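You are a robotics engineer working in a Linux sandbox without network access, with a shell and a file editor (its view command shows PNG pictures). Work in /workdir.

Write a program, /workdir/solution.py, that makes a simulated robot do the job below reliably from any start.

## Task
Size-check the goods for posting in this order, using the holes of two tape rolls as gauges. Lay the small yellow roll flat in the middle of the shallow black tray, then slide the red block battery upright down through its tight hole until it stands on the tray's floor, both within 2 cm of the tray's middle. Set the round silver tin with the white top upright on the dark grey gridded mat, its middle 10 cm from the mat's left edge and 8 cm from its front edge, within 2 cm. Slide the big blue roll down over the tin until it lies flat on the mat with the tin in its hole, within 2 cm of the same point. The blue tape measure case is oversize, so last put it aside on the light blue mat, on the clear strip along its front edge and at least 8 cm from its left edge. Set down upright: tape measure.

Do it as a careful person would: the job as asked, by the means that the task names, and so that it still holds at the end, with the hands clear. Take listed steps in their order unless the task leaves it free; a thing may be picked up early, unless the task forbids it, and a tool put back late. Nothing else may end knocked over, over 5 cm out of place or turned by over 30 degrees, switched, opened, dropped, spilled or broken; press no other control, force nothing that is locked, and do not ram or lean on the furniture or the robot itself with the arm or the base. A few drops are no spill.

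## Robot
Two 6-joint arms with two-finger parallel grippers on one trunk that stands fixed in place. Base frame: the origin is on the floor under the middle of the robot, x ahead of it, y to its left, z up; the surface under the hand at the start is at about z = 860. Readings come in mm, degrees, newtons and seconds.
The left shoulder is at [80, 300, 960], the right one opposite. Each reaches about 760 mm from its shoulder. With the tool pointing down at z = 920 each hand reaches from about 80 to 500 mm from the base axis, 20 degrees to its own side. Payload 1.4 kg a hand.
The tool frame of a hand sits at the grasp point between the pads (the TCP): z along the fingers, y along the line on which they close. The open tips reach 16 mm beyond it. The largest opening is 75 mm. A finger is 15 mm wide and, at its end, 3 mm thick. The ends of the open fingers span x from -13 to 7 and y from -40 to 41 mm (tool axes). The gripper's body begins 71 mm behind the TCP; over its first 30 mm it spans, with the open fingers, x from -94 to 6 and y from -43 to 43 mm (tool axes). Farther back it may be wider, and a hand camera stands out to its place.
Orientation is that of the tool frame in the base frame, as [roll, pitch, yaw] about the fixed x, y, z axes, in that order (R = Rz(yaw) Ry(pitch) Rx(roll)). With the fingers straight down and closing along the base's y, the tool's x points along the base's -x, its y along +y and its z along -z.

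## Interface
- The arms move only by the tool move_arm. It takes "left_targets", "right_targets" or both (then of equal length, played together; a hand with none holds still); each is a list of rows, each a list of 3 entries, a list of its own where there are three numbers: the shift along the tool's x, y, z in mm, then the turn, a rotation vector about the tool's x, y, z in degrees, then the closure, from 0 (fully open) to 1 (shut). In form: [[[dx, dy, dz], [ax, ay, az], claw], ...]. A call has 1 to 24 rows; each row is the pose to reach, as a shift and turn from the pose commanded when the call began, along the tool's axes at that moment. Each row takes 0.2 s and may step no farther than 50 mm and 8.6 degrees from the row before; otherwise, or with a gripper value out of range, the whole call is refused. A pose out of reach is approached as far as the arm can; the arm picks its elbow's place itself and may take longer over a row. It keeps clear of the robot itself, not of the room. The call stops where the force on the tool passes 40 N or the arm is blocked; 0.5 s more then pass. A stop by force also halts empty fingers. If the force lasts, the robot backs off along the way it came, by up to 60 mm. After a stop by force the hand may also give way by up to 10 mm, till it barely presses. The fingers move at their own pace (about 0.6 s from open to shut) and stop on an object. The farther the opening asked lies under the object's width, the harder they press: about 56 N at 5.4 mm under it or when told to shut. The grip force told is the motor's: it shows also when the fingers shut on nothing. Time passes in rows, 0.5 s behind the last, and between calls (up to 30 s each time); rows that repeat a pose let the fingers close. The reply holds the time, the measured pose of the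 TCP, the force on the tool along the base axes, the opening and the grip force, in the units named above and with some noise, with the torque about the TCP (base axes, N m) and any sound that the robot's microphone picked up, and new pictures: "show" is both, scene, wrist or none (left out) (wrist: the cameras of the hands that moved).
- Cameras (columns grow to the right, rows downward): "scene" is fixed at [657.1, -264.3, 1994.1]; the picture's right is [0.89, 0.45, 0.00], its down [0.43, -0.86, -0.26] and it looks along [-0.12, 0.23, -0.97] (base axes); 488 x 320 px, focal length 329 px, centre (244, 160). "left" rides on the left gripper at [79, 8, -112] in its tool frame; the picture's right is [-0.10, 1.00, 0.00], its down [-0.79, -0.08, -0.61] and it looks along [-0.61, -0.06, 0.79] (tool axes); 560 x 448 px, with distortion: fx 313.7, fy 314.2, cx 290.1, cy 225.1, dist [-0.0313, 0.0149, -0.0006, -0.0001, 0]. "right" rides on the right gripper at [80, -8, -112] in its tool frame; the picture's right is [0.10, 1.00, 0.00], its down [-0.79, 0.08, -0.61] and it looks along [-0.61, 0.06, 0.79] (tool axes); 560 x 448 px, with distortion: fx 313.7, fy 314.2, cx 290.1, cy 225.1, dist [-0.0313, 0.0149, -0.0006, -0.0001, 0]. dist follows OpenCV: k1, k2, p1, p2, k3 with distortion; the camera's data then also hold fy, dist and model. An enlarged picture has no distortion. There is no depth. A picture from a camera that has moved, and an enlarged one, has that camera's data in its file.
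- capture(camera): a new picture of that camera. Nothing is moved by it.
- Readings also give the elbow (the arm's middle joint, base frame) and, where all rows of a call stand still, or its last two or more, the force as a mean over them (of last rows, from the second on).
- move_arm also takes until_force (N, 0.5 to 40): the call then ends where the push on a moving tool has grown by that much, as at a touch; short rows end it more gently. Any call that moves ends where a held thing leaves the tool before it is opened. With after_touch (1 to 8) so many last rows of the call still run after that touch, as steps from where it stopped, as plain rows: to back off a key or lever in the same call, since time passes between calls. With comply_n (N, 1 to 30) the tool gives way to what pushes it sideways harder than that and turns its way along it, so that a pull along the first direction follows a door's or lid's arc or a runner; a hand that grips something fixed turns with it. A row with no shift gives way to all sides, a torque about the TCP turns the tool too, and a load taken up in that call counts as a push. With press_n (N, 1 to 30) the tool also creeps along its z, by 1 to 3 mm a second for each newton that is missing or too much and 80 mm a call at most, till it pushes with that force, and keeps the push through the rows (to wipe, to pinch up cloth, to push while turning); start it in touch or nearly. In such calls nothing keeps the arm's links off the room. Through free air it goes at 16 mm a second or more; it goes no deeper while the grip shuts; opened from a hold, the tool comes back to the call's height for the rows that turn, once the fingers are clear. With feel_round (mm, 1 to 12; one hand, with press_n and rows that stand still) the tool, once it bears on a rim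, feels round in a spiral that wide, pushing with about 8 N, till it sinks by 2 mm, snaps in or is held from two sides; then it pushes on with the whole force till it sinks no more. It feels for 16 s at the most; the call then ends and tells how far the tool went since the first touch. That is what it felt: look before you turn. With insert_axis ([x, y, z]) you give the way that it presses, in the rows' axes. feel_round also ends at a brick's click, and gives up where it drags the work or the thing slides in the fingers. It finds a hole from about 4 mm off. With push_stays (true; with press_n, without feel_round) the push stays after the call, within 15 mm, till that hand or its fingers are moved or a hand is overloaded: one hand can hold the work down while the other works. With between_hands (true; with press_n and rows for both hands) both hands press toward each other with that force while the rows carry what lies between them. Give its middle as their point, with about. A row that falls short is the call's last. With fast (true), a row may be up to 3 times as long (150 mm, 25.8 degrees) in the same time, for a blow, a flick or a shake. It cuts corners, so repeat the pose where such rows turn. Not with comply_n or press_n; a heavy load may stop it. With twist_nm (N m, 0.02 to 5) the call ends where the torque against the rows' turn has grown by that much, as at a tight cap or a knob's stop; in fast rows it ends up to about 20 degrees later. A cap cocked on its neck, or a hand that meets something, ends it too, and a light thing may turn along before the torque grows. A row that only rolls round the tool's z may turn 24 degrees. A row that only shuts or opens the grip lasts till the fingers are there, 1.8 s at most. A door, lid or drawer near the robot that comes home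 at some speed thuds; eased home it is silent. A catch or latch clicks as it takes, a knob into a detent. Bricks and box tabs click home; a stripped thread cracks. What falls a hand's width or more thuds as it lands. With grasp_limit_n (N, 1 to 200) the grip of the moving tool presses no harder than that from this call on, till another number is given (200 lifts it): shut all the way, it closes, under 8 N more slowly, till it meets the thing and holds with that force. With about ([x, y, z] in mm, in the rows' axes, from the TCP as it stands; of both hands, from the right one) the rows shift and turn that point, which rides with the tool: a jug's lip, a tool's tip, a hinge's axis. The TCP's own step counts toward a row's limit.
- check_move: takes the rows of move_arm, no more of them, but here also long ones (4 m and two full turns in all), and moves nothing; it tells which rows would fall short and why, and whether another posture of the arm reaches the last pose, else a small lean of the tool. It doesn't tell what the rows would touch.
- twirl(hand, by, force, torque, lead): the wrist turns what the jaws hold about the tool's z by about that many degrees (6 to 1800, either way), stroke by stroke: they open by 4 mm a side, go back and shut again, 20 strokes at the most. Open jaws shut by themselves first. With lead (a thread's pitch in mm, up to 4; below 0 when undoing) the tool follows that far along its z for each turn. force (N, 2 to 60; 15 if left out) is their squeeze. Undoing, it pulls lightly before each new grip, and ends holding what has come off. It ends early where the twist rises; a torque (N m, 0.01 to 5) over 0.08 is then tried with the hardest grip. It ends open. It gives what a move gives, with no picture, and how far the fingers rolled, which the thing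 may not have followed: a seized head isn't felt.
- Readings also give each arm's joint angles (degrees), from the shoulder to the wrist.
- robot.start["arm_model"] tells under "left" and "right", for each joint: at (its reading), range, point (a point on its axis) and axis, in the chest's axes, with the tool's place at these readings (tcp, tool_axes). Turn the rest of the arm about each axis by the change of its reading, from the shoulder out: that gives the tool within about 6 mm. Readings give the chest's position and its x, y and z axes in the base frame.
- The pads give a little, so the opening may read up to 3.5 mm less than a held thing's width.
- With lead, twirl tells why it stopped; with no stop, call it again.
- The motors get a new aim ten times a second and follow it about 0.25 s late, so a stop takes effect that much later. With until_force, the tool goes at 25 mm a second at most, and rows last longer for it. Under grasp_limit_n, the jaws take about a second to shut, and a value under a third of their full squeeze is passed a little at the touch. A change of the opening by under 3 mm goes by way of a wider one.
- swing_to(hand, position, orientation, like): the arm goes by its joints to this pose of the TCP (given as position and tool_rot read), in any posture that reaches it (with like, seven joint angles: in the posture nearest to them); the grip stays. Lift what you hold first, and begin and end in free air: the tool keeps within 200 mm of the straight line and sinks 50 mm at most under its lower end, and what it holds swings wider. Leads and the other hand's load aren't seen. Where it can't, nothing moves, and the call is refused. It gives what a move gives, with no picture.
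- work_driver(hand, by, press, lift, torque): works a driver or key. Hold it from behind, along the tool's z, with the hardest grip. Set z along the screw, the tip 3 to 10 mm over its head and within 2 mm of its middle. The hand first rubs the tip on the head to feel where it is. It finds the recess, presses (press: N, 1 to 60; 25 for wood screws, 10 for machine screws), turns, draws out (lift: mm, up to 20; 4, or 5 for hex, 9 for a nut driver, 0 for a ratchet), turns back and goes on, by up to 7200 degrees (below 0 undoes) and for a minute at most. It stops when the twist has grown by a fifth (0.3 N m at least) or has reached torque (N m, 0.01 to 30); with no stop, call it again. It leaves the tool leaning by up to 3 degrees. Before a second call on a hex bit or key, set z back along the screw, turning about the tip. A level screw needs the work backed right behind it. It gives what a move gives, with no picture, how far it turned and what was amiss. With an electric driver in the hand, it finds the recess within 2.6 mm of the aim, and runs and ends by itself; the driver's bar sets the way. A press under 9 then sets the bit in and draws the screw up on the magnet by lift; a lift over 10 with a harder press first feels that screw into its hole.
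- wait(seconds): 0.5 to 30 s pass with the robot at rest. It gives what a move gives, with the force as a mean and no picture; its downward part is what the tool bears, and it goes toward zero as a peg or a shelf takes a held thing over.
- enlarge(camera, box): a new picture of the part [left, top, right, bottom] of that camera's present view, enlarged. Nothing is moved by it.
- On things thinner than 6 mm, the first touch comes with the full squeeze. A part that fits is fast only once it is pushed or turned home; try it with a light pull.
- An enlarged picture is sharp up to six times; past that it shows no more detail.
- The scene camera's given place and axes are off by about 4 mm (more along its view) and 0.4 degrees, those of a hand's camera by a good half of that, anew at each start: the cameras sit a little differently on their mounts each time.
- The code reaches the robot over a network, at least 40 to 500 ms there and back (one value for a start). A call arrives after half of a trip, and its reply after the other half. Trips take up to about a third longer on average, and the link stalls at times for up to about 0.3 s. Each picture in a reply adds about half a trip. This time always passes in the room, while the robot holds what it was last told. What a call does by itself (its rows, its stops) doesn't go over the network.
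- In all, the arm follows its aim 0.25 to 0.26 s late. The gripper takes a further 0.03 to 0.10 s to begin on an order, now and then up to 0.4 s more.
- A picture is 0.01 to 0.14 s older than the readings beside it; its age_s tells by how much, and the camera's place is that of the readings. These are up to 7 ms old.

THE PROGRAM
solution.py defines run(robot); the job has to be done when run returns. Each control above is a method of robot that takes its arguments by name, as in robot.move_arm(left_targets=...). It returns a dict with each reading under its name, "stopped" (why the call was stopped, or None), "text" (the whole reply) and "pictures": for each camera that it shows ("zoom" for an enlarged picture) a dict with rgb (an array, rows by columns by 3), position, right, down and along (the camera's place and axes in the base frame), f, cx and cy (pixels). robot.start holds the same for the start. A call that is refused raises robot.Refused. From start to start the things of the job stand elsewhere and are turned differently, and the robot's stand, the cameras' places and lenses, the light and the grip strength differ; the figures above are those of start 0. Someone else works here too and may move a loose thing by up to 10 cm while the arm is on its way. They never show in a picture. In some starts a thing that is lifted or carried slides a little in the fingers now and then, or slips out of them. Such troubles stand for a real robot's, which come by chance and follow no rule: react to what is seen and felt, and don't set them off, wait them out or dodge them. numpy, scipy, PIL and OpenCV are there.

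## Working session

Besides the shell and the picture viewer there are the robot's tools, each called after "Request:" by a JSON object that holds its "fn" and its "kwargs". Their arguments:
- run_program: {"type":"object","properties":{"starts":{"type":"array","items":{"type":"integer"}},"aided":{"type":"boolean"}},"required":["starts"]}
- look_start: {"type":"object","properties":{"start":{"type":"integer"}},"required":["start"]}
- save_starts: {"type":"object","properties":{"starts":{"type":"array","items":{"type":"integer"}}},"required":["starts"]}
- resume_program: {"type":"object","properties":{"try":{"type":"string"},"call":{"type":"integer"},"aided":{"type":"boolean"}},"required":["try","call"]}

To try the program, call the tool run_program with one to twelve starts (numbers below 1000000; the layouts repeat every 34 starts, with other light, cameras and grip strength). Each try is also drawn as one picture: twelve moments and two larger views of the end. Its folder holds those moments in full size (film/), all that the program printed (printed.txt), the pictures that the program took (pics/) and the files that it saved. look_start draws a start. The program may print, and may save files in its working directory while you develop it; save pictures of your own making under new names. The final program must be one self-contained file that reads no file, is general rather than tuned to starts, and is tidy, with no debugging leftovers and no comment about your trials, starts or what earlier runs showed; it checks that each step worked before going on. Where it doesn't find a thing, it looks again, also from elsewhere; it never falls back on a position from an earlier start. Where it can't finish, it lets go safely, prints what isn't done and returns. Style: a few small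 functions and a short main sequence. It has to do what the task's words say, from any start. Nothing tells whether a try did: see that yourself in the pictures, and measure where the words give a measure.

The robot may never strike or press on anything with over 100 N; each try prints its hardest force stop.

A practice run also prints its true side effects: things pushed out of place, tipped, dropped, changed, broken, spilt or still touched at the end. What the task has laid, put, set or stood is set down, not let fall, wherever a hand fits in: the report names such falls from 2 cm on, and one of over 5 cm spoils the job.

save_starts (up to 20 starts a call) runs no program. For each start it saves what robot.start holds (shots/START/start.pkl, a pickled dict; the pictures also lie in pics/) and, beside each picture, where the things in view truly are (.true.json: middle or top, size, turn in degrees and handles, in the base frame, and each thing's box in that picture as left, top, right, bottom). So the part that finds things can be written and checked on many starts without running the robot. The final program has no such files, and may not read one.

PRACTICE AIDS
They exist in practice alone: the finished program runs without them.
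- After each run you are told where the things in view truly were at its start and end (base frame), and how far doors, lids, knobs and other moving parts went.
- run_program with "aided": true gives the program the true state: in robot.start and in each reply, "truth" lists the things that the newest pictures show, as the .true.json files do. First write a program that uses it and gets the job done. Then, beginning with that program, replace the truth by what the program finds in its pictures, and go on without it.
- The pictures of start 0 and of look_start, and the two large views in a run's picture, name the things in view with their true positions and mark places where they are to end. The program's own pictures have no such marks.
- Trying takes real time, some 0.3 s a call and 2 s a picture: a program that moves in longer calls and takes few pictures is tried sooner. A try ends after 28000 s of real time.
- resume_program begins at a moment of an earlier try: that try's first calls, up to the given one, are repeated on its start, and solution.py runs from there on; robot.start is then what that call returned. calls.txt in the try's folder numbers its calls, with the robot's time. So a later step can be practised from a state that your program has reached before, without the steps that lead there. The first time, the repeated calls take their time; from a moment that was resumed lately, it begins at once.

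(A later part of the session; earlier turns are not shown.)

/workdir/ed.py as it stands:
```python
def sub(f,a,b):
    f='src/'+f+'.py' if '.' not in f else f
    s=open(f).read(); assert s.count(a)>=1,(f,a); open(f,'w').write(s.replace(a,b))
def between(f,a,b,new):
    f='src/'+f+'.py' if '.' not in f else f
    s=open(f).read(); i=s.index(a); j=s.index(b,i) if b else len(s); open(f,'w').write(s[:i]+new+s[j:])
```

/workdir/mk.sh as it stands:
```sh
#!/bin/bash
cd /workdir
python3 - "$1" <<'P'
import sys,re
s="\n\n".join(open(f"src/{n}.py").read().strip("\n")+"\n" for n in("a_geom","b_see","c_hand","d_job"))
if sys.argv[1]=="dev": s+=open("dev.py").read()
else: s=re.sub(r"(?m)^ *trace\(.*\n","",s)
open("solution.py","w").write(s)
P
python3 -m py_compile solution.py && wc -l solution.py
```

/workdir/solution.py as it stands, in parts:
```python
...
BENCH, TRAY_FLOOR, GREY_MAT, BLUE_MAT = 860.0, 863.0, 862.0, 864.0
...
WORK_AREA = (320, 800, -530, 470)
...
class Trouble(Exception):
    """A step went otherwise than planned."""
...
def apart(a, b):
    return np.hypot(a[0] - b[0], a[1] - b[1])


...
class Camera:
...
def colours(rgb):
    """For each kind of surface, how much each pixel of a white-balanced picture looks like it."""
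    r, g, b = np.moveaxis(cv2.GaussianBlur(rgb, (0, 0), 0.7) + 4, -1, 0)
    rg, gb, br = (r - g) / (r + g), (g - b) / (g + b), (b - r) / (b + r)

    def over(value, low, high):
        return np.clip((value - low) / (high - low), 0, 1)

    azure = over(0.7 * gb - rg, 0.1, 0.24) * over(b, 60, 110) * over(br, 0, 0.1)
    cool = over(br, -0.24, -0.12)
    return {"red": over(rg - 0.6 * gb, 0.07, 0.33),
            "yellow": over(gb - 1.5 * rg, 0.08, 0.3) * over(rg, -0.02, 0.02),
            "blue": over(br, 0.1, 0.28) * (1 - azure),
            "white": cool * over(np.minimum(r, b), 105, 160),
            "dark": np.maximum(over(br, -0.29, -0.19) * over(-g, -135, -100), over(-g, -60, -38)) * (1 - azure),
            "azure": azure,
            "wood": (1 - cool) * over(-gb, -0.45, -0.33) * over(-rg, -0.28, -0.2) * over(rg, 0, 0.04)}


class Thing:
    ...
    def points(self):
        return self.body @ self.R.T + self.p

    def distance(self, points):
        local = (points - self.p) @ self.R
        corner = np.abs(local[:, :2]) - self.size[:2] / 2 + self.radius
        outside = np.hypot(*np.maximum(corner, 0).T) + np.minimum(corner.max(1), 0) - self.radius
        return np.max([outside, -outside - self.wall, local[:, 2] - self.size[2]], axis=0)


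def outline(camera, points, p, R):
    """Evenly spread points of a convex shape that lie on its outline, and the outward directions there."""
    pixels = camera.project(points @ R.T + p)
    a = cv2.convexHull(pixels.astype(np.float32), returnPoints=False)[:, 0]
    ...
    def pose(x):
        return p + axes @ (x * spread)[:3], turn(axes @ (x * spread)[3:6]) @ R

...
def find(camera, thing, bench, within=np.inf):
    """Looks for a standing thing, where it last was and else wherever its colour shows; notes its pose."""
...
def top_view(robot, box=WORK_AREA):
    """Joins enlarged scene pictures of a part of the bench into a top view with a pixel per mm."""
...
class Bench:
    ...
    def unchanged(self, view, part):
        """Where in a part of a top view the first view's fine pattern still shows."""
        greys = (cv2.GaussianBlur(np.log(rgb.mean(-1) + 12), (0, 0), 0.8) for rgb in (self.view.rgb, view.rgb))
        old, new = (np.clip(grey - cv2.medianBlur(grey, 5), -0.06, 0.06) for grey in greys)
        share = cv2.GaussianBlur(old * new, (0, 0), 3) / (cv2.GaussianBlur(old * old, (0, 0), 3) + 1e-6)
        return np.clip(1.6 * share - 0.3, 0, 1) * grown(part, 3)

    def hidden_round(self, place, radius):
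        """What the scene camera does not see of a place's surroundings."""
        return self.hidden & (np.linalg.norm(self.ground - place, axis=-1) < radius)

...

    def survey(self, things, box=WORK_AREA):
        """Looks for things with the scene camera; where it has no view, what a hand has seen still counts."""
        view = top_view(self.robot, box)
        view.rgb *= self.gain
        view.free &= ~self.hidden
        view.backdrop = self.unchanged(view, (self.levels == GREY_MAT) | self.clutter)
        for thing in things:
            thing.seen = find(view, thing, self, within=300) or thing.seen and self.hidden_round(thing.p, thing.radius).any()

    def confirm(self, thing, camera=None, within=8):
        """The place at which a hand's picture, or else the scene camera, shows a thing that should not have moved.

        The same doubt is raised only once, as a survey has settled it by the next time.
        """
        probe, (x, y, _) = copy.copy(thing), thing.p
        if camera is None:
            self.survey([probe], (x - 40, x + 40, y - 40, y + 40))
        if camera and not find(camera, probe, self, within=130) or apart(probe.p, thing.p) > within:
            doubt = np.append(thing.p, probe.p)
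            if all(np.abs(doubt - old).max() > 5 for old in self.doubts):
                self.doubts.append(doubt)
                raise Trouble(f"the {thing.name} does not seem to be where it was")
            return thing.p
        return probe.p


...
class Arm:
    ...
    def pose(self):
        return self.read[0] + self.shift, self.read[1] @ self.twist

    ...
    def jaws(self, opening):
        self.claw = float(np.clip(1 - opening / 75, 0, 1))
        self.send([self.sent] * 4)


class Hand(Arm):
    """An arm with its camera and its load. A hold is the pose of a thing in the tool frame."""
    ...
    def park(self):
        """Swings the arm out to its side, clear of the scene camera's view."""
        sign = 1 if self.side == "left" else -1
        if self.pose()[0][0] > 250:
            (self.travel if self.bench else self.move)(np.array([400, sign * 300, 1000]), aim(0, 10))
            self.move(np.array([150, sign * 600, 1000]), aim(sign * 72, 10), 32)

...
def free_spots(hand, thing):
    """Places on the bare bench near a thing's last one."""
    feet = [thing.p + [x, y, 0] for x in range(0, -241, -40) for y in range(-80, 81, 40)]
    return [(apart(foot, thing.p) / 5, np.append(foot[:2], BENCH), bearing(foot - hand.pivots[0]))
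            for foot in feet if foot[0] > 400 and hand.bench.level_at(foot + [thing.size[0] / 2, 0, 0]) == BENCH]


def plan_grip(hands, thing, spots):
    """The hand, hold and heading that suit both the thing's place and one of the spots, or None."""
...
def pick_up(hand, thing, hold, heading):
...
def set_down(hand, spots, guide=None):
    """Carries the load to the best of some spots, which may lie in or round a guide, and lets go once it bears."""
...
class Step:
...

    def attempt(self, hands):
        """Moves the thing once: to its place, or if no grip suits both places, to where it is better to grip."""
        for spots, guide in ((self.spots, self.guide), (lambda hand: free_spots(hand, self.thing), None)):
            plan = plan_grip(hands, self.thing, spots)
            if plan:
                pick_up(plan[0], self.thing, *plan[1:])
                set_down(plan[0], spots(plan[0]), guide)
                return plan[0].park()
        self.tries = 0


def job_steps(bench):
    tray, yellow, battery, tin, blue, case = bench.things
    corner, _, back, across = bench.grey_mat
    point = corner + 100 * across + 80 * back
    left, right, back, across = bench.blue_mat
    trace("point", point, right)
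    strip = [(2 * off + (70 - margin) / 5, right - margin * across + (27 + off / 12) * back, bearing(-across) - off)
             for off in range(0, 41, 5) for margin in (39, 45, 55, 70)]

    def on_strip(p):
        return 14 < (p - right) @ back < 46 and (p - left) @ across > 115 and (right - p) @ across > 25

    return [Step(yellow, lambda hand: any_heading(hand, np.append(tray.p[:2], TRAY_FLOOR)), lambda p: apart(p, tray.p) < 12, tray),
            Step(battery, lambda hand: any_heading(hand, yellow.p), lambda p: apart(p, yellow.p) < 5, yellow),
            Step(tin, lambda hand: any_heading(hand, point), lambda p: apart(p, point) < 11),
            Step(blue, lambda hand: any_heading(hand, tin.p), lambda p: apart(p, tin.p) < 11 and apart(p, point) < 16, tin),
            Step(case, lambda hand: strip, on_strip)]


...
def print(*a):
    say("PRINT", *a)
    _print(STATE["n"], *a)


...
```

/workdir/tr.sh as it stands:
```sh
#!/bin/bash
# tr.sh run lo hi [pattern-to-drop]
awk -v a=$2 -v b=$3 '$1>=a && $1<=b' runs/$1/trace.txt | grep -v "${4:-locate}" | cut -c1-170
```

```bash
cd /workdir; python3 - <<'P'
from ed import *
sub('b_see','over(rg - 0.6 * gb, 0.07, 0.33)','over((r - g - 0.15 * (g - b)) / (r + 40), 0.2, 0.46)')
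sub('d_job','apart(p, yellow.p) < 5','apart(p, yellow.p) < 8')
sub('b_see','''        return np.max([outside, -outside - self.wall, local[:, 2] - self.size[2]], axis=0)
''','''        return np.max([outside, -outside - self.wall, local[:, 2] - self.size[2]], axis=0)

    def overlaps(self, other):
        """Whether one of the two things lies on the other."""
        return other.seen and min(self.distance(other.points()).min(), other.distance(self.points()).min()) < -1
''')
between('b_see','    def survey(self','    def confirm(','''    def survey(self, things, box=WORK_AREA):
        """Looks for things with the scene camera; a thing that is out of its view counts as last seen."""
        view = top_view(self.robot, box)
        view.rgb *= self.gain
        view.free &= ~self.hidden
        view.backdrop = self.unchanged(view, (self.levels == GREY_MAT) | self.clutter)
        for thing in reversed(things):
            if find(view, thing, self, within=300):
                continue
            thing.seen = thing.seen and (self.hidden_round(thing.p, thing.radius).any()
                                         or any(thing.overlaps(other) for other in things if other is not thing))

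''')
between('d_job','    def attempt(self','def job_steps','''    def attempt(self, hands):
        """Moves the thing once: to its place, or first onto the bare bench if it lies askew or no grip suits both places."""
        ways = [(self.spots, self.guide), (lambda hand: free_spots(hand, self.thing), None)]
        for spots, guide in ways[1:] if self.guide and self.thing.overlaps(self.guide) else ways:
            plan = plan_grip(hands, self.thing, spots)
            if plan:
                pick_up(plan[0], self.thing, *plan[1:])
                set_down(plan[0], spots(plan[0]), guide)
                return plan[0].park()
        self.tries = 0


''')
P
cat > drop.py <<'P'


# ---- dev only: lets things go on the way, to practise the recovery
_travel, _rnd, _dropped = Hand.travel, np.random.default_rng(), set()


def _dropping(self, p, R):
    name = self.load and self.load.name
    if name in DROPS and name not in _dropped:
        _dropped.add(name)
        d, follow = _rnd.uniform(*DROPS[name]), self.follow

        def cut(poses):
            near = [i for i, q in enumerate(poses) if apart(q[0], p) < d]
            if len(poses) < 4 or not near:
                return follow(poses)
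            follow(poses[:max(near[0], 1)])
            del self.follow
            at = self.pose()
            print("DROP", name, "at %.0f" % apart(at[0], p), "height %.0f" % ((at[0] + at[1] @ self.hold[0])[2] - 860))
            self.jaws(self.width + 9)
            self.follow(poses[max(near[0], 1):][:1])
            self.jaws(0)
            raise Trouble("dropped")
        self.follow = cut
    try:
        return _travel(self, p, R)
    finally:
        self.__dict__.pop("follow", None)


Hand.travel = _dropping
P
cat >> mk.sh <<'E'
if [ -n "$2" ]; then cat drop.py >> solution.py; echo "DROPS = $2" >> solution.py; fi
E
./mk.sh dev '{"yellow roll": (50, 95), "blue roll": (20, 75), "tape measure": (40, 140)}'; tail -2 solution.py
for t in "yellow roll" battery tin "blue roll" "tape measure"; do echo -n "$t: "; for r in runs/01[237]_*; do awk -v t="plan $t" 'index($0,t){f=1;next} /plan /{f=0} f&&/travel bulge/{printf "%s(%s) ",$7,$4; exit}' $r/trace.txt; done; echo; done
```

```text
1209 solution.py
Hand.travel = _dropping
DROPS = {"yellow roll": (50, 95), "blue roll": (20, 75), "tape measure": (40, 140)}
yellow roll: 36(0) 36(0) 36(0) 36(0) 36(0) 36(0) 36(0) 36(0) 36(0) 36(0) 36(0) 36(0) 36(0) 36(0) 36(0) 36(0) 36(0) 36(0) 36(0) 36(0) 36(0) 36(0) 36(0) 36(0) 36(0) 36(0) 
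battery: 36(0) 36(0) 38(0) 34(0) 35(0) 35(0) 34(0) 35(0) 34(0) 35(0) 36(0) 35(0) 37(0) 34(0) 37(0) 35(-40) 35(0) 36(0) 36(0) 37(0) 34(0) 34(0) 34(0) 36(-40) 35(0) 36(0) 
tin: 21(0) 20(0) 20(0) 20(0) 20(0) 20(0) 20(0) 20(0) 20(0) 20(0) 20(0) 20(0) 24(0) 32(0) 32(0) 32(0) 20(0) 22(0) 20(0) 21(0) 20(0) 20(0) 20(0) 20(0) 20(0) 20(0) 
blue roll: 36(0) 36(0) 37(0) 36(0) 36(0) 35(0) 36(0) 36(0) 36(0) 36(0) 36(0) 36(0) 36(0) 36(0) 36(0) 35(0) 36(0) 36(0) 36(0) 36(0) 36(0) 36(0) 36(0) 36(0) 36(0) 35(0) 
tape measure: 22(-40) 22(0) 22(0) 22(0) 22(-40) 22(-40) 22(0) 23(0) 25(0) 22(0) 22(0) 31(0) 19(0) 70(0) 21(0) 22(-40) 22(-40) 22(0) 22(0) 23(0) 22(0) 22(0) 22(0) 22(-40) 22(0) 
```

Request:
{"fn": "run_program", "kwargs": {"starts": [34,36,43,57], "aided": true}}

```text
start 34: the program ran to its end; ended at 614 s after 355 calls; force stops 0; side effects: none; picture: runs/018_start34/film.png
truly, at the start (base frame, mm): insulating tape middle [563.0, -150.0, 869.0], turned -162.0 degrees; antistatic tray top [530.0, -10.0, 863.0], turned -90.0 degrees; block battery middle [458.0, -341.0, 884.0], turned 90.0 degrees; alcohol pad tin middle [548.0, 353.0, 871.0], turned 97.0 degrees; gridded bench mat middle [844.0, 63.0, 861.0], turned -90.0 degrees; masking tape middle [532.0, 167.0, 872.0], turned 135.0 degrees; tape measure middle [546.0, -395.0, 893.0], turned -71.0 degrees; blue mat front top [677.0, -25.0, 864.0], turned -90.0 degrees; fine screwdriver middle [621.0, -376.0, 865.0], turned 92.0 degrees; fine screwdriver middle [638.0, -380.0, 865.0], turned 90.0 degrees; fine screwdriver middle [655.0, -384.0, 865.0], turned 88.0 degrees; antistatic tray middle [530.0, -10.0, 871.0], turned -90.0 degrees; solder reel middle [692.0, -405.0, 873.0],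 turned -90.0 degrees; green test board middle [735.0, -335.0, 865.0], turned -86.0 degrees; four-port controller board middle [726.0, 76.0, 882.0], turned -90.0 degrees; antistatic brush middle [640.0, 620.0, 868.0], turned 0.0 degrees
truly, at the end (base frame, mm): insulating tape middle [550.0, -39.0, 873.0], turned -166.0 degrees; antistatic tray top [530.0, -10.0, 863.0], turned -90.0 degrees; block battery middle [552.0, -38.0, 888.0], turned 103.0 degrees; alcohol pad tin middle [699.0, 261.0, 873.0], turned 87.0 degrees; gridded bench mat middle [844.0, 63.0, 861.0], turned -90.0 degrees; masking tape middle [698.0, 257.0, 874.0], turned 133.0 degrees; tape measure middle [683.0, -121.0, 898.0], turned 51.0 degrees; blue mat front top [677.0, -25.0, 864.0], turned -90.0 degrees; cleaning cloth middle [468.0, 768.0, 861.0], its own corners [[382.0, 843.0, 861.0], [393.0, 686.0, 861.0], [550.0, 695.0, 861.0], [539.0, 852.0, 861.0]], 100% lying open
truly, parts that move: disc hub turns from 0 (shut) to 360 (open) degrees: -0 at the start, -0 to -0 on the way, -0 at the end; fan push switch slides from 0 (shut) to 3 (open) mm: -0 at the start, -0 to -0 on the way, -0 at the end; reset lever turns from 0 (shut) to 22 (open) degrees: -0 at the start, -0 to -0 on the way, -0 at the end; fan rotor turns from 0 (shut) to 360 (open) degrees: 0 at the start, 0 to 0 on the way, 0 at the end
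27 DROP yellow roll at 61 height 39
30 dropped
138 DROP blue roll at 38 height 38
141 dropped
158 the blue roll does not seem to be where it was
222 the blue roll does not seem to be where it was
294 DROP tape measure at 91 height 16
297 dropped
355 not in place: yellow roll
calls 355 clock 611.6 cpu 166

start 36: the program ran to its end; ended at 631 s after 317 calls; force stops 0; side effects: none; picture: runs/018_start36/film.png
truly, at the start (base frame, mm): insulating tape middle [550.0, -167.0, 869.0], turned 46.0 degrees; antistatic tray top [530.0, -10.0, 863.0], turned -90.0 degrees; block battery middle [582.0, -271.0, 884.0], turned 106.0 degrees; alcohol pad tin middle [568.0, 324.0, 871.0], turned -25.0 degrees; gridded bench mat middle [844.0, 63.0, 861.0], turned -90.0 degrees; masking tape middle [518.0, 195.0, 872.0], turned -68.0 degrees; tape measure middle [526.0, -355.0, 893.0], turned 126.0 degrees; blue mat front top [677.0, -25.0, 864.0], turned -90.0 degrees; fine screwdriver middle [621.0, -376.0, 865.0], turned 92.0 degrees; fine screwdriver middle [638.0, -380.0, 865.0], turned 90.0 degrees; fine screwdriver middle [655.0, -384.0, 865.0], turned 88.0 degrees; supply lead plug middle [688.0, 400.0, 863.0], turned -90.0 degrees; antistatic tray middle [530.0, -10.0, 871.0], turned -90.0 degrees; solder reel middle [692.0, -405.0, 873.0], turned -90.0 degrees; green test board middle [735.0, -335.0, 865.0], turned -86.0 degrees; four-port controller board middle [726.0, 76.0, 882.0], turned -90.0 degrees
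truly, at the end (base frame, mm): insulating tape middle [535.0, -7.0, 873.0], turned -33.0 degrees; antistatic tray top [530.0, -10.0, 863.0], turned -90.0 degrees; block battery middle [535.0, -7.0, 888.0], turned 122.0 degrees; alcohol pad tin middle [703.0, 263.0, 873.0], turned -53.0 degrees; gridded bench mat middle [844.0, 63.0, 861.0], turned -90.0 degrees; masking tape middle [703.0, 258.0, 874.0], turned -81.0 degrees; tape measure middle [686.0, -122.0, 898.0], turned -128.0 degrees; blue mat front top [677.0, -25.0, 864.0], turned -90.0 degrees; cleaning cloth middle [468.0, 768.0, 861.0], its own corners [[382.0, 843.0, 861.0], [393.0, 686.0, 861.0], [550.0, 695.0, 861.0], [539.0, 852.0, 861.0]], 100% lying open
truly, parts that move: disc hub turns from 0 (shut) to 360 (open) degrees: -0 at the start, -0 to -0 on the way, -0 at the end; fan rotor turns from 0 (shut) to 360 (open) degrees: 0 at the start, 0 to 0 on the way, 0 at the end; fan push switch slides from 0 (shut) to 3 (open) mm: -0 at the start, -0 to -0 on the way, -0 at the end; reset lever turns from 0 (shut) to 22 (open) degrees: -0 at the start, -0 to -0 on the way, -0 at the end
25 DROP yellow roll at 101 height 37
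28 dropped
122 the tin does not seem to be where it was
178 DROP blue roll at 74 height 34
181 dropped
248 DROP tape measure at 57 height 18
251 dropped
266 the tape measure does not seem to be where it was
317 all things are in place
calls 317 clock 627.0 cpu 140

start 43: the program ran to its end; ended at 923 s after 456 calls; force stops 0; side effects: none; picture: runs/018_start43/film.png
truly, at the start (base frame, mm): insulating tape middle [523.0, -102.0, 869.0], turned -26.0 degrees; antistatic tray top [530.0, 40.0, 863.0], turned -90.0 degrees; block battery middle [439.0, -185.0, 884.0], turned -133.0 degrees; alcohol pad tin middle [570.0, 316.0, 871.0], turned 143.0 degrees; gridded bench mat middle [844.0, 113.0, 861.0], turned -90.0 degrees; masking tape middle [514.0, 193.0, 872.0], turned -92.0 degrees; tape measure middle [536.0, -327.0, 893.0], turned -93.0 degrees; blue mat front top [677.0, 25.0, 864.0], turned -90.0 degrees; fine screwdriver middle [621.0, -326.0, 865.0], turned 92.0 degrees; fine screwdriver middle [638.0, -330.0, 865.0], turned 90.0 degrees; fine screwdriver middle [655.0, -334.0, 865.0], turned 88.0 degrees; antistatic tray middle [530.0, 40.0, 871.0], turned -90.0 degrees; solder reel middle [692.0, -355.0, 873.0], turned -90.0 degrees; supply lead plug middle [688.0, 450.0, 863.0], turned -90.0 degrees; green test board middle [735.0, -285.0, 865.0], turned -86.0 degrees; four-port controller board middle [726.0, 126.0, 882.0], turned -90.0 degrees
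truly, at the end (base frame, mm): insulating tape middle [538.0, 45.0, 873.0], turned -22.0 degrees; antistatic tray top [531.0, 41.0, 863.0], turned -90.0 degrees; block battery middle [540.0, 46.0, 888.0], turned -144.0 degrees; alcohol pad tin middle [705.0, 313.0, 873.0], turned 142.0 degrees; gridded bench mat middle [844.0, 113.0, 861.0], turned -90.0 degrees; masking tape middle [703.0, 310.0, 874.0], turned -74.0 degrees; tape measure middle [686.0, -76.0, 897.0], turned 50.0 degrees; blue mat front top [677.0, 25.0, 864.0], turned -90.0 degrees; cleaning cloth middle [468.0, 818.0, 861.0], its own corners [[382.0, 893.0, 861.0], [393.0, 736.0, 861.0], [550.0, 745.0, 861.0], [539.0, 902.0, 861.0]], 100% lying open
truly, parts that move: disc hub turns from 0 (shut) to 360 (open) degrees: -0 at the start, -0 to -0 on the way, 0 at the end; fan push switch slides from 0 (shut) to 3 (open) mm: -0 at the start, -0 to -0 on the way, -0 at the end; fan rotor turns from 0 (shut) to 360 (open) degrees: 0 at the start, 0 to 0 on the way, 0 at the end; reset lever turns from 0 (shut) to 22 (open) degrees: -0 at the start, -0 to -0 on the way, -0 at the end
26 DROP yellow roll at 61 height 37
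29 dropped
44 the yellow roll does not seem to be where it was
216 DROP blue roll at 49 height 34
219 dropped
234 the blue roll does not seem to be where it was
295 the blue roll does not seem to be where it was
372 DROP tape measure at 112 height 11
375 dropped
392 the tape measure does not seem to be where it was
408 the tape measure does not seem to be where it was
456 all things are in place
calls 456 clock 918.2 cpu 191

start 57: the program ran to its end; ended at 639 s after 348 calls; force stops 0; side effects: none; picture: runs/018_start57/film.png
truly, at the start (base frame, mm): insulating tape middle [497.0, -149.0, 869.0], turned -49.0 degrees; antistatic tray top [480.0, -10.0, 863.0], turned -90.0 degrees; block battery middle [363.0, -252.0, 884.0], turned 98.0 degrees; alcohol pad tin middle [470.0, 340.0, 871.0], turned 113.0 degrees; gridded bench mat middle [794.0, 63.0, 861.0], turned -90.0 degrees; masking tape middle [467.0, 163.0, 872.0], turned 63.0 degrees; tape measure middle [468.0, -428.0, 893.0], turned -64.0 degrees; blue mat front top [627.0, -25.0, 864.0], turned -90.0 degrees; fine screwdriver middle [571.0, -376.0, 865.0], turned 92.0 degrees; fine screwdriver middle [588.0, -380.0, 865.0], turned 90.0 degrees; fine screwdriver middle [605.0, -384.0, 865.0], turned 88.0 degrees; solder reel middle [642.0, -405.0, 873.0], turned -90.0 degrees; green test board middle [685.0, -335.0, 865.0], turned -86.0 degrees; antistatic tray middle [480.0, -10.0, 871.0], turned -90.0 degrees; four-port controller board middle [676.0, 76.0, 882.0], turned -90.0 degrees; antistatic brush middle [590.0, 620.0, 868.0], turned 0.0 degrees
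truly, at the end (base frame, mm): insulating tape middle [480.0, 15.0, 873.0], turned -75.0 degrees; antistatic tray top [477.0, 10.0, 863.0], turned -87.0 degrees; block battery middle [483.0, 16.0, 888.0], turned 127.0 degrees; alcohol pad tin middle [649.0, 259.0, 873.0], turned 104.0 degrees; gridded bench mat middle [794.0, 63.0, 861.0], turned -90.0 degrees; masking tape middle [649.0, 263.0, 874.0], turned 69.0 degrees; tape measure middle [635.0, -121.0, 898.0], turned 71.0 degrees; blue mat front top [627.0, -25.0, 864.0], turned -90.0 degrees; cleaning cloth middle [418.0, 768.0, 861.0], its own corners [[332.0, 843.0, 861.0], [343.0, 686.0, 861.0], [500.0, 695.0, 861.0], [489.0, 852.0, 861.0]], 100% lying open
truly, parts that move: disc hub turns from 0 (shut) to 360 (open) degrees: -0 at the start, -0 to -0 on the way, -0 at the end; fan rotor turns from 0 (shut) to 360 (open) degrees: 0 at the start, 0 to 0 on the way, 0 at the end; fan push switch slides from 0 (shut) to 3 (open) mm: -0 at the start, -0 to -0 on the way, -0 at the end; reset lever turns from 0 (shut) to 22 (open) degrees: -0 at the start, -0 to -0 on the way, -0 at the end
25 DROP yellow roll at 83 height 38
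28 dropped
161 DROP blue roll at 47 height 36
164 dropped
179 the blue roll does not seem to be where it was
281 DROP tape measure at 76 height 19
284 dropped
299 the tape measure does not seem to be where it was
348 all things are in place
calls 348 clock 635.9 cpu 145
```

```bash
cd /workdir; ./tr.sh 018_start34 30 42 "locate\|  at" | cut -c1-140; echo; ./tr.sh 018_start57 28 72 "locate\|look" | cut -c1-130; echo; ./tr.sh 018_start34 142 262 "locate\|  at\|look" | cut -c1-130
```

```text
  30 PRINT dropped

  28 PRINT dropped
  30     at [485.5 -86.9 966. ] [19.  25.9] err [-0.5  2.   2.4] [ 0.2 -0.3  0.1] F [-4.5, -2.5, -2.2] w 0.0 J3 64
  31     at [ 397.5 -298.3  998.9] [0.2 9.6] err [-2.5  1.7 -1.1] [0.1 0.4 0.2] F [0.3, 0.1, 0.1] w 0.0 J3 80
  32     at [ 150.2 -600.3  999.1] [-71.9  10.1] err [ 0.2 -0.3 -0.9] [-0.1 -0.2  0.1] F [0.9, 1.0, -1.4] w 0.0 J3 93
  39 find yellow roll 1.00 [ 487.6 -118.8  860. ] 0 map-true [-10.4  -7.8   0. ] yaw -28.0 tilt 0
  39 find tray 1.00 [468.3   2.8 863. ] 92 map-true [-8.7 -7.2  3. ] yaw -87.0 tilt 0
  39 plan yellow roll [(11.0, 'r', 30, 68), (12.0, 'r', 25, 83), (15.0, 'r', 35, 68)]
  42     at [ 480.7 -130.6  926.5] [67.9 29.8] err [-1.7  1.2  0.6] [-0.2  0.2 -0.1] F [1.0, 0.9, 1.9] w 75.3 J3 81
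  43 find yellow roll 0.95 [ 487.6 -118.   860. ] 0 map-true [-10.4  -7.    0. ] yaw -28.0 tilt 0
  44     at [ 485.3 -123.1  905.5] [68.2 30.4] err [-0.8 -0.6 -0.4] [ 0.4 -0.   0.3] F [-0.5, -0.7, 1.3] w 75.3 J3 82
  45 find yellow roll 0.97 [ 487.5 -117.9  860. ] 0 map-true [-10.5  -6.9   0. ] yaw -28.0 tilt 0
  46     at [ 485.7 -122.8  900. ] [68.4 29.9] err [-0.4 -0.3 -1.9] [-0.   0.2  0.4] F [-0.6, -0.9, -0.8] w 75.3 J3 82
  47     at [ 487.3 -120.7  881.1] [68.1 29.8] err [ 1.2  1.8 -0.8] [-0.1  0.1  0.1] F [0.4, -0.5, 1.8] w 75.3 J3 84
  48     at [ 485.9 -122.1  878.9] [68.  29.6] err [-0.2  0.4 -3. ] [-0.3  0.2 -0. ] F [7.7, 2.2, 0.7] w 75.3 J3 85
  49     at [ 486.2 -123.6  878.6] [67.8 29.6] err [ 0.1 -1.1 -3.3] [-0.3  0.3 -0.2] F [3.2, 1.7, -0.4] w 75.3 J3 85
  50     at [ 485.8 -123.8  879.8] [67.8 29.6] err [-0.3 -1.3 -2.1] [-0.3  0.2 -0.2] F [5.6, 2.2, -1.5] w 75.3 J3 85
  52   load foot [ 486.4 -118.9  856.8] map-true [-10.6  -7.9  -3.2] tilt 0
  52 hold [ 5.4  0.  18.5] up [-28.2   0.  -49.9] width 60.3
  53     at [ 483.3 -122.3  896.3] [68.2 29.6] err [-1.7  0.2 -2.5] [0.1 0.1 0.2] F [2.8, 0.7, -3.3] w 60.3 J3 83
  53 travel bulge 0 foot height 36
  54     at [ 483.1 -123.   912.5] [68.1 29.5] err [-0.2 -0.7  0.2] [-0.1  0.1 -0. ] F [-0.6, -0.2, -2.4] w 60.3 J3 80
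  55     at [463.8   1.  917.5] [21.6 29.7] err [-0.4 -0.2  2.7] [ 0.4 -0.   0.1] F [-4.3, -5.3, -2.1] w 60.3 J3 63
  58   load foot [471.7  -1.8 895.1] map-true [-10.3  -8.8   2.1] tilt 4
  59     at [462.8   0.8 904.4] [21.5 28.9] err [-1.4 -0.4 -6.6] [-0.4  0.5 -0. ] F [8.6, 6.3, 0.3] w 60.3 J3 71
  60     at [463.1   1.6 903.3] [21.6 29.2] err [0.3 0.8 1.9] [ 0.2 -0.2  0.1] F [5.7, 2.9, 0.5] w 60.3 J3 72
  61     at [462.1   1.5 899.4] [21.5 29.1] err [-1.  -0.1 -0.9] [-0.1  0.1 -0.1] F [4.8, 3.8, 0.6] w 60.3 J3 72
  62     at [462.1   1.6 896.9] [21.6 29.1] err [0.  0.1 0.5] [0.2 0.1 0.1] F [0.9, 0.2, 1.0] w 60.3 J3 73
  63     at [461.1   0.7 892. ] [21.6 29. ] err [-1.  -0.9 -1.9] [-0.1  0.1 -0.1] F [1.7, 2.6, 2.1] w 60.3 J3 74
  64     at [460.8   0.5 888.4] [21.6 29. ] err [-0.3 -0.2 -0.6] [0. 0. 0.] F [2.9, 1.2, 2.2] w 60.3 J3 75
  65     at [460.3  -0.2 884.9] [21.6 28.9] err [-0.5 -0.7 -0.5] [-0.   0.1 -0. ] F [1.4, 1.7, 0.5] w 60.3 J3 75
  66     at [462.5  -1.2 882.2] [21.5 29. ] err [-1.7 -2.4  0.3] [-0.3  0.5 -0.1] F [-7.3, -5.3, -0.5] w 60.3 J3 76
  67     at [465.3   1.4 882.4] [21.4 29.8] err [2.8 2.6 3.2] [ 0.5 -0.7 -0.1] F [-1.7, -0.9, 1.6] w 60.3 J3 76
  68     at [466.7   2.2 882.6] [21.4 30.2] err [1.4 0.8 3.2] [ 0.2 -0.3 -0. ] F [3.1, 4.3, 5.3] w 60.3 J3 76
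  69 down 0.9 10.0
  71     at [466.6   2.2 921.8] [21.5 30.1] err [-0.2 -1.3 -1.1] [-0.2  0.2 -0.1] F [0.7, 0.2, -2.0] w 75.3 J3 68
  72     at [ 398.1 -300.6 1002.4] [-0.2 10. ] err [-1.9 -0.6  2.4] [-0.  -0.  -0.2] F [0.6, -0.9, 0.7] w 75.3 J3 80

 154 find blue roll 0.98 [663.3 240.9 862. ] -18 map-true [-4.7  4.9  1. ] yaw 132.0 tilt 16
 154 find tin 0.18 [694.5 260.4 862. ] -3 map-true [-4.5 -0.6  0. ] yaw 87.0 tilt 0
 154 plan blue roll [(39.0, 'l', 45, -21), (43.0, 'l', 50, -6), (50.0, 'l', 55, -6)]
 158 find blue roll 0.43 [669.  230.8 862. ] -18 map-true [ 1.  -5.2  1. ] yaw 132.0 tilt 16
 158 PRINT the blue roll does not seem to be where it was
 172 find tin 0.18 [694.5 260.4 862. ] -3 map-true [-4.5 -0.6  0. ] yaw 87.0 tilt 0
 172 plan blue roll [(40.0, 'l', 45, -21), (43.0, 'l', 50, -6), (51.0, 'l', 55, -6)]
 176 find blue roll 0.38 [668.4 236.7 862. ] -18 map-true [0.4 0.7 1. ] yaw 132.0 tilt 16
 180 find blue roll 0.33 [668.4 237.3 862. ] -18 map-true [0.4 1.3 1. ] yaw 132.0 tilt 16
 189   load foot [664.2 241.3 868.4] map-true [-6.8 -0.7  4.4] tilt 14
 189 fit blue roll 0.38 [667.5 243.9 862. ] lean [ 7.1 -2.6] map-true [-3.5  1.9 -2. ] tilt 14
 189 hold [20.6 47.  27.4] up [-40.9   0.  -40.1] width 19.0
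 191 travel bulge 0 foot height 34
 194   load foot [546.9 239.  886.7] map-true [-7.1 -2.  -1.3] tilt 13
 203 down -3.9 8.0
 216 find blue roll 1.00 [551.2 241.1 860. ] -7 map-true [-5.8  0.1  0. ] yaw 147.0 tilt 0
 216 plan blue roll [(23.0, 'l', 50, -7), (24.0, 'l', 50, -7), (25.0, 'l', 55, -7)]
 220 find blue roll 0.77 [551.8 240.7 860. ] 0 map-true [-5.2 -0.3  0. ] yaw 147.0 tilt 0
 222 find blue roll 0.50 [550.9 239.  860. ] -7 map-true [-6.1 -2.   0. ] yaw 147.0 tilt 0
 222 PRINT the blue roll does not seem to be where it was
 236 plan blue roll [(22.0, 'l', 50, -7), (24.0, 'l', 50, -7), (25.0, 'l', 55, -7)]
 240 find blue roll 0.77 [551.7 240.5 860. ] -7 map-true [-5.3 -0.5  0. ] yaw 147.0 tilt 0
 242 find blue roll 0.57 [552.2 241.7 860. ] -7 map-true [-4.8  0.7  0. ] yaw 147.0 tilt 0
 247   load foot [553.1 239.6 859.2] map-true [-3.9 -0.4 -0.8] tilt 0
 247 fit blue roll 0.74 [552.6 239.3 860. ] lean [-0.2  0.1] map-true [-4.4 -0.7  0. ] tilt 0
 247 hold [16.6 46.6 21.3] up [-44.    0.2 -36.7] width 18.3
 249 travel bulge 0 foot height 36
 253 find tin 0.02 [705.4 264.6 862. ] -3 map-true [6.4 3.6 0. ] yaw 87.0 tilt 0
 254   load foot [689.5 257.4 896.8] map-true [-5.5 -0.6  0.8] tilt 1
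 254 fit blue roll 0.65 [689.9 257.4 896.3] lean [ 0.6 -1. ] map-true [-5.1 -0.6  0.3] tilt 1
 255   load foot [689.6 257.5 896.8] map-true [-5.4 -0.5  0.8] tilt 1
 255 fit blue roll 0.65 [690.  257.6 896.4] lean [ 0.6 -1. ] map-true [-5.  -0.4  0.4] tilt 1
```

```bash
cd /workdir; wc -l src/*; cat src/a_geom.py
```

```text
  145 src/a_geom.py
  393 src/b_see.py
  247 src/c_hand.py
  296 src/d_job.py
 1081 total
"""Gauges a battery and a tin with two tape rolls and puts the oversize tape measure aside.

The scene camera gives a top view of the bench. Hand pictures are matched to that view to get the
true pose of a hand, and the outlines of the things are fitted in both. Units are mm and degrees.
"""
import copy

import cv2
import numpy as np
from scipy import ndimage
from scipy.optimize import lsq_linear
from scipy.spatial.transform import Rotation

BENCH, TRAY_FLOOR, GREY_MAT, BLUE_MAT = 860.0, 863.0, 862.0, 864.0
NEAR, FAR, RIGHT, LEFT = 260, 860, -620, 560
WORK_AREA = (320, 800, -530, 470)
WOOD = np.array([170.0, 135.0, 88.0])
UP = np.array([0.0, 0.0, 1.0])


class Trouble(Exception):
    """A step went otherwise than planned."""


# ---------------------------------------------------------------- geometry

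def turn(vector):
    return cv2.Rodrigues(np.radians(np.asarray(vector, float)))[0]


def turn_of(R):
    return Rotation.from_matrix(R).as_rotvec(degrees=True)


def wrap(angle, period=360):
    return (angle + period / 2) % period - period / 2


def bearing(v):
    return np.degrees(np.arctan2(v[1], v[0]))


def apart(a, b):
    return np.hypot(a[0] - b[0], a[1] - b[1])


def aim(heading, tilt):
    """Tool axes with level jaws, the fingers leaning from straight down toward the heading."""
    return turn(heading * UP) @ turn([0, -tilt, 0]) @ np.diag([-1.0, 1.0, -1.0])


def angles_of(R):
    heading = bearing(R[:, 1]) - 90
    finger = turn(-heading * UP) @ R[:, 2]
    return heading, np.degrees(np.arctan2(finger[0], -finger[2]))


def prism(length, width, radius, heights):
    """Corner points of an upright block with rounded edges; a cylinder at the largest radius."""
    a = np.radians(np.arange(0, 360, 7.5) + 3.75)
    x = np.sign(np.cos(a)) * (length / 2 - radius) + radius * np.cos(a)
    y = np.sign(np.sin(a)) * (width / 2 - radius) + radius * np.sin(a)
    return np.vstack([np.column_stack([x, y, np.full_like(x, z)]) for z in heights])


def case_points():
    """The tape measure: an arch with a raised disc on either side."""
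    c, s = np.cos(np.radians(np.arange(0, 360, 10))), np.sin(np.radians(np.arange(0, 360, 10)))
    arch = [*zip(34.2 * np.sign(c[:19]) * np.abs(c[:19]) ** 0.75, 23.7 + 42.8 * s[:19]), (-34.2, 0), (34.2, 0)]
    return np.array([[x, y, z] for side, half in ((arch, 14.8), (zip(26 * c, 30 + 26 * s), 18.6))
                     for x, z in side for y in (-half, half)])


def finger_points(opening, side):
    """Corners of a finger in the tool frame."""
    corners = [(7, 16, 3), (-8, 16, 3), (-50, -37, 20), (7, -60, 28), (-60, -60, 28)]
    return np.array([[x, side * (opening / 2 + t), z] for x, z, thick in corners for t in (0, thick)])


def hand_points(opening):
    """Points on the edges of the fingers, the gripper's body and its camera, in the tool frame."""
    edges = [np.linspace(f[i], f[j], 14) for f in (finger_points(opening, 1), finger_points(opening, -1))
             for i, j in ((0, 6), (1, 7), (2, 4), (3, 5), (1, 3))]
    body = [[x, y, z] for x in (-94, -45, 7) for y in np.linspace(-60, 60, 7) for z in (-57, -100)]
    box = np.array([[a, b, c] for a in (-14, 0, 14) for b in (-22, -7, 7, 22) for c in (-28, -14, 0)])
    camera = box @ turn([0, -37.7, 0]).T + [80, 0, -112]
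    return np.vstack([*edges, body, camera])


class Camera:
    """A picture with its place, axes and lens; free is where nothing is in the way, backdrop where no thing is."""

    def __init__(self, shot):
        self.rgb = shot["rgb"].astype(np.float32)
        self.p = np.array(shot["position"], float)
        self.R = Rotation.from_matrix(np.column_stack([shot["right"], shot["down"], shot["along"]])).as_matrix()
        self.f = np.array([shot["f"], shot.get("fy", shot["f"])])
        self.centre = np.array([shot["cx"], shot["cy"]]) - 0.5
        self.k = np.array(shot.get("dist", [0, 0]))
        self.free, self.backdrop = np.ones(self.rgb.shape[:2], bool), 0

    def placed(self, p, R):
        other = copy.copy(self)
        other.p, other.R = p, R
        return other

    def bulge(self, u):
        r2 = np.minimum((u ** 2).sum(-1, keepdims=True), 2)
        return 1 + self.k[0] * r2 + self.k[1] * r2 ** 2

    def project(self, points):
        d = (points - self.p) @ self.R
        u = d[..., :2] / np.maximum(d[..., 2:], 5)
        return u * self.bulge(u) * self.f + self.centre

    def rays(self, pixels):
        u = seen = (pixels - self.centre) / self.f
        for _ in range(3):
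            u = seen / self.bulge(u)
        return np.concatenate([u, np.ones_like(u[..., :1])], -1) @ self.R.T

    def on_level(self, rays, z):
        return self.p + rays * (z - self.p[2]) / np.minimum(rays[..., 2:], -0.01)

    def pixels(self):
        rows, columns = self.free.shape
        return np.dstack(np.meshgrid(np.arange(columns), np.arange(rows))).astype(float)

    def covered(self, points, grow=0):
        """The pixels that a convex body takes up."""
        mask = np.zeros(self.free.shape, np.uint8)
        cv2.fillConvexPoly(mask, cv2.convexHull(np.round(self.project(points)).astype(np.int32)), 1)
        return grown(mask, grow)


def grown(mask, by):
    """A mask widened by so many pixels, or narrowed for a negative number."""
    disc = cv2.getStructuringElement(cv2.MORPH_ELLIPSE, (2 * abs(int(by)) + 1,) * 2)
    return (cv2.dilate if by > 0 else cv2.erode)(mask.astype(np.uint8), disc) > 0


def sample(image, pixels, mode=cv2.INTER_LINEAR):
    return cv2.remap(image.astype(np.float32), pixels.astype(np.float32), None, mode)
```

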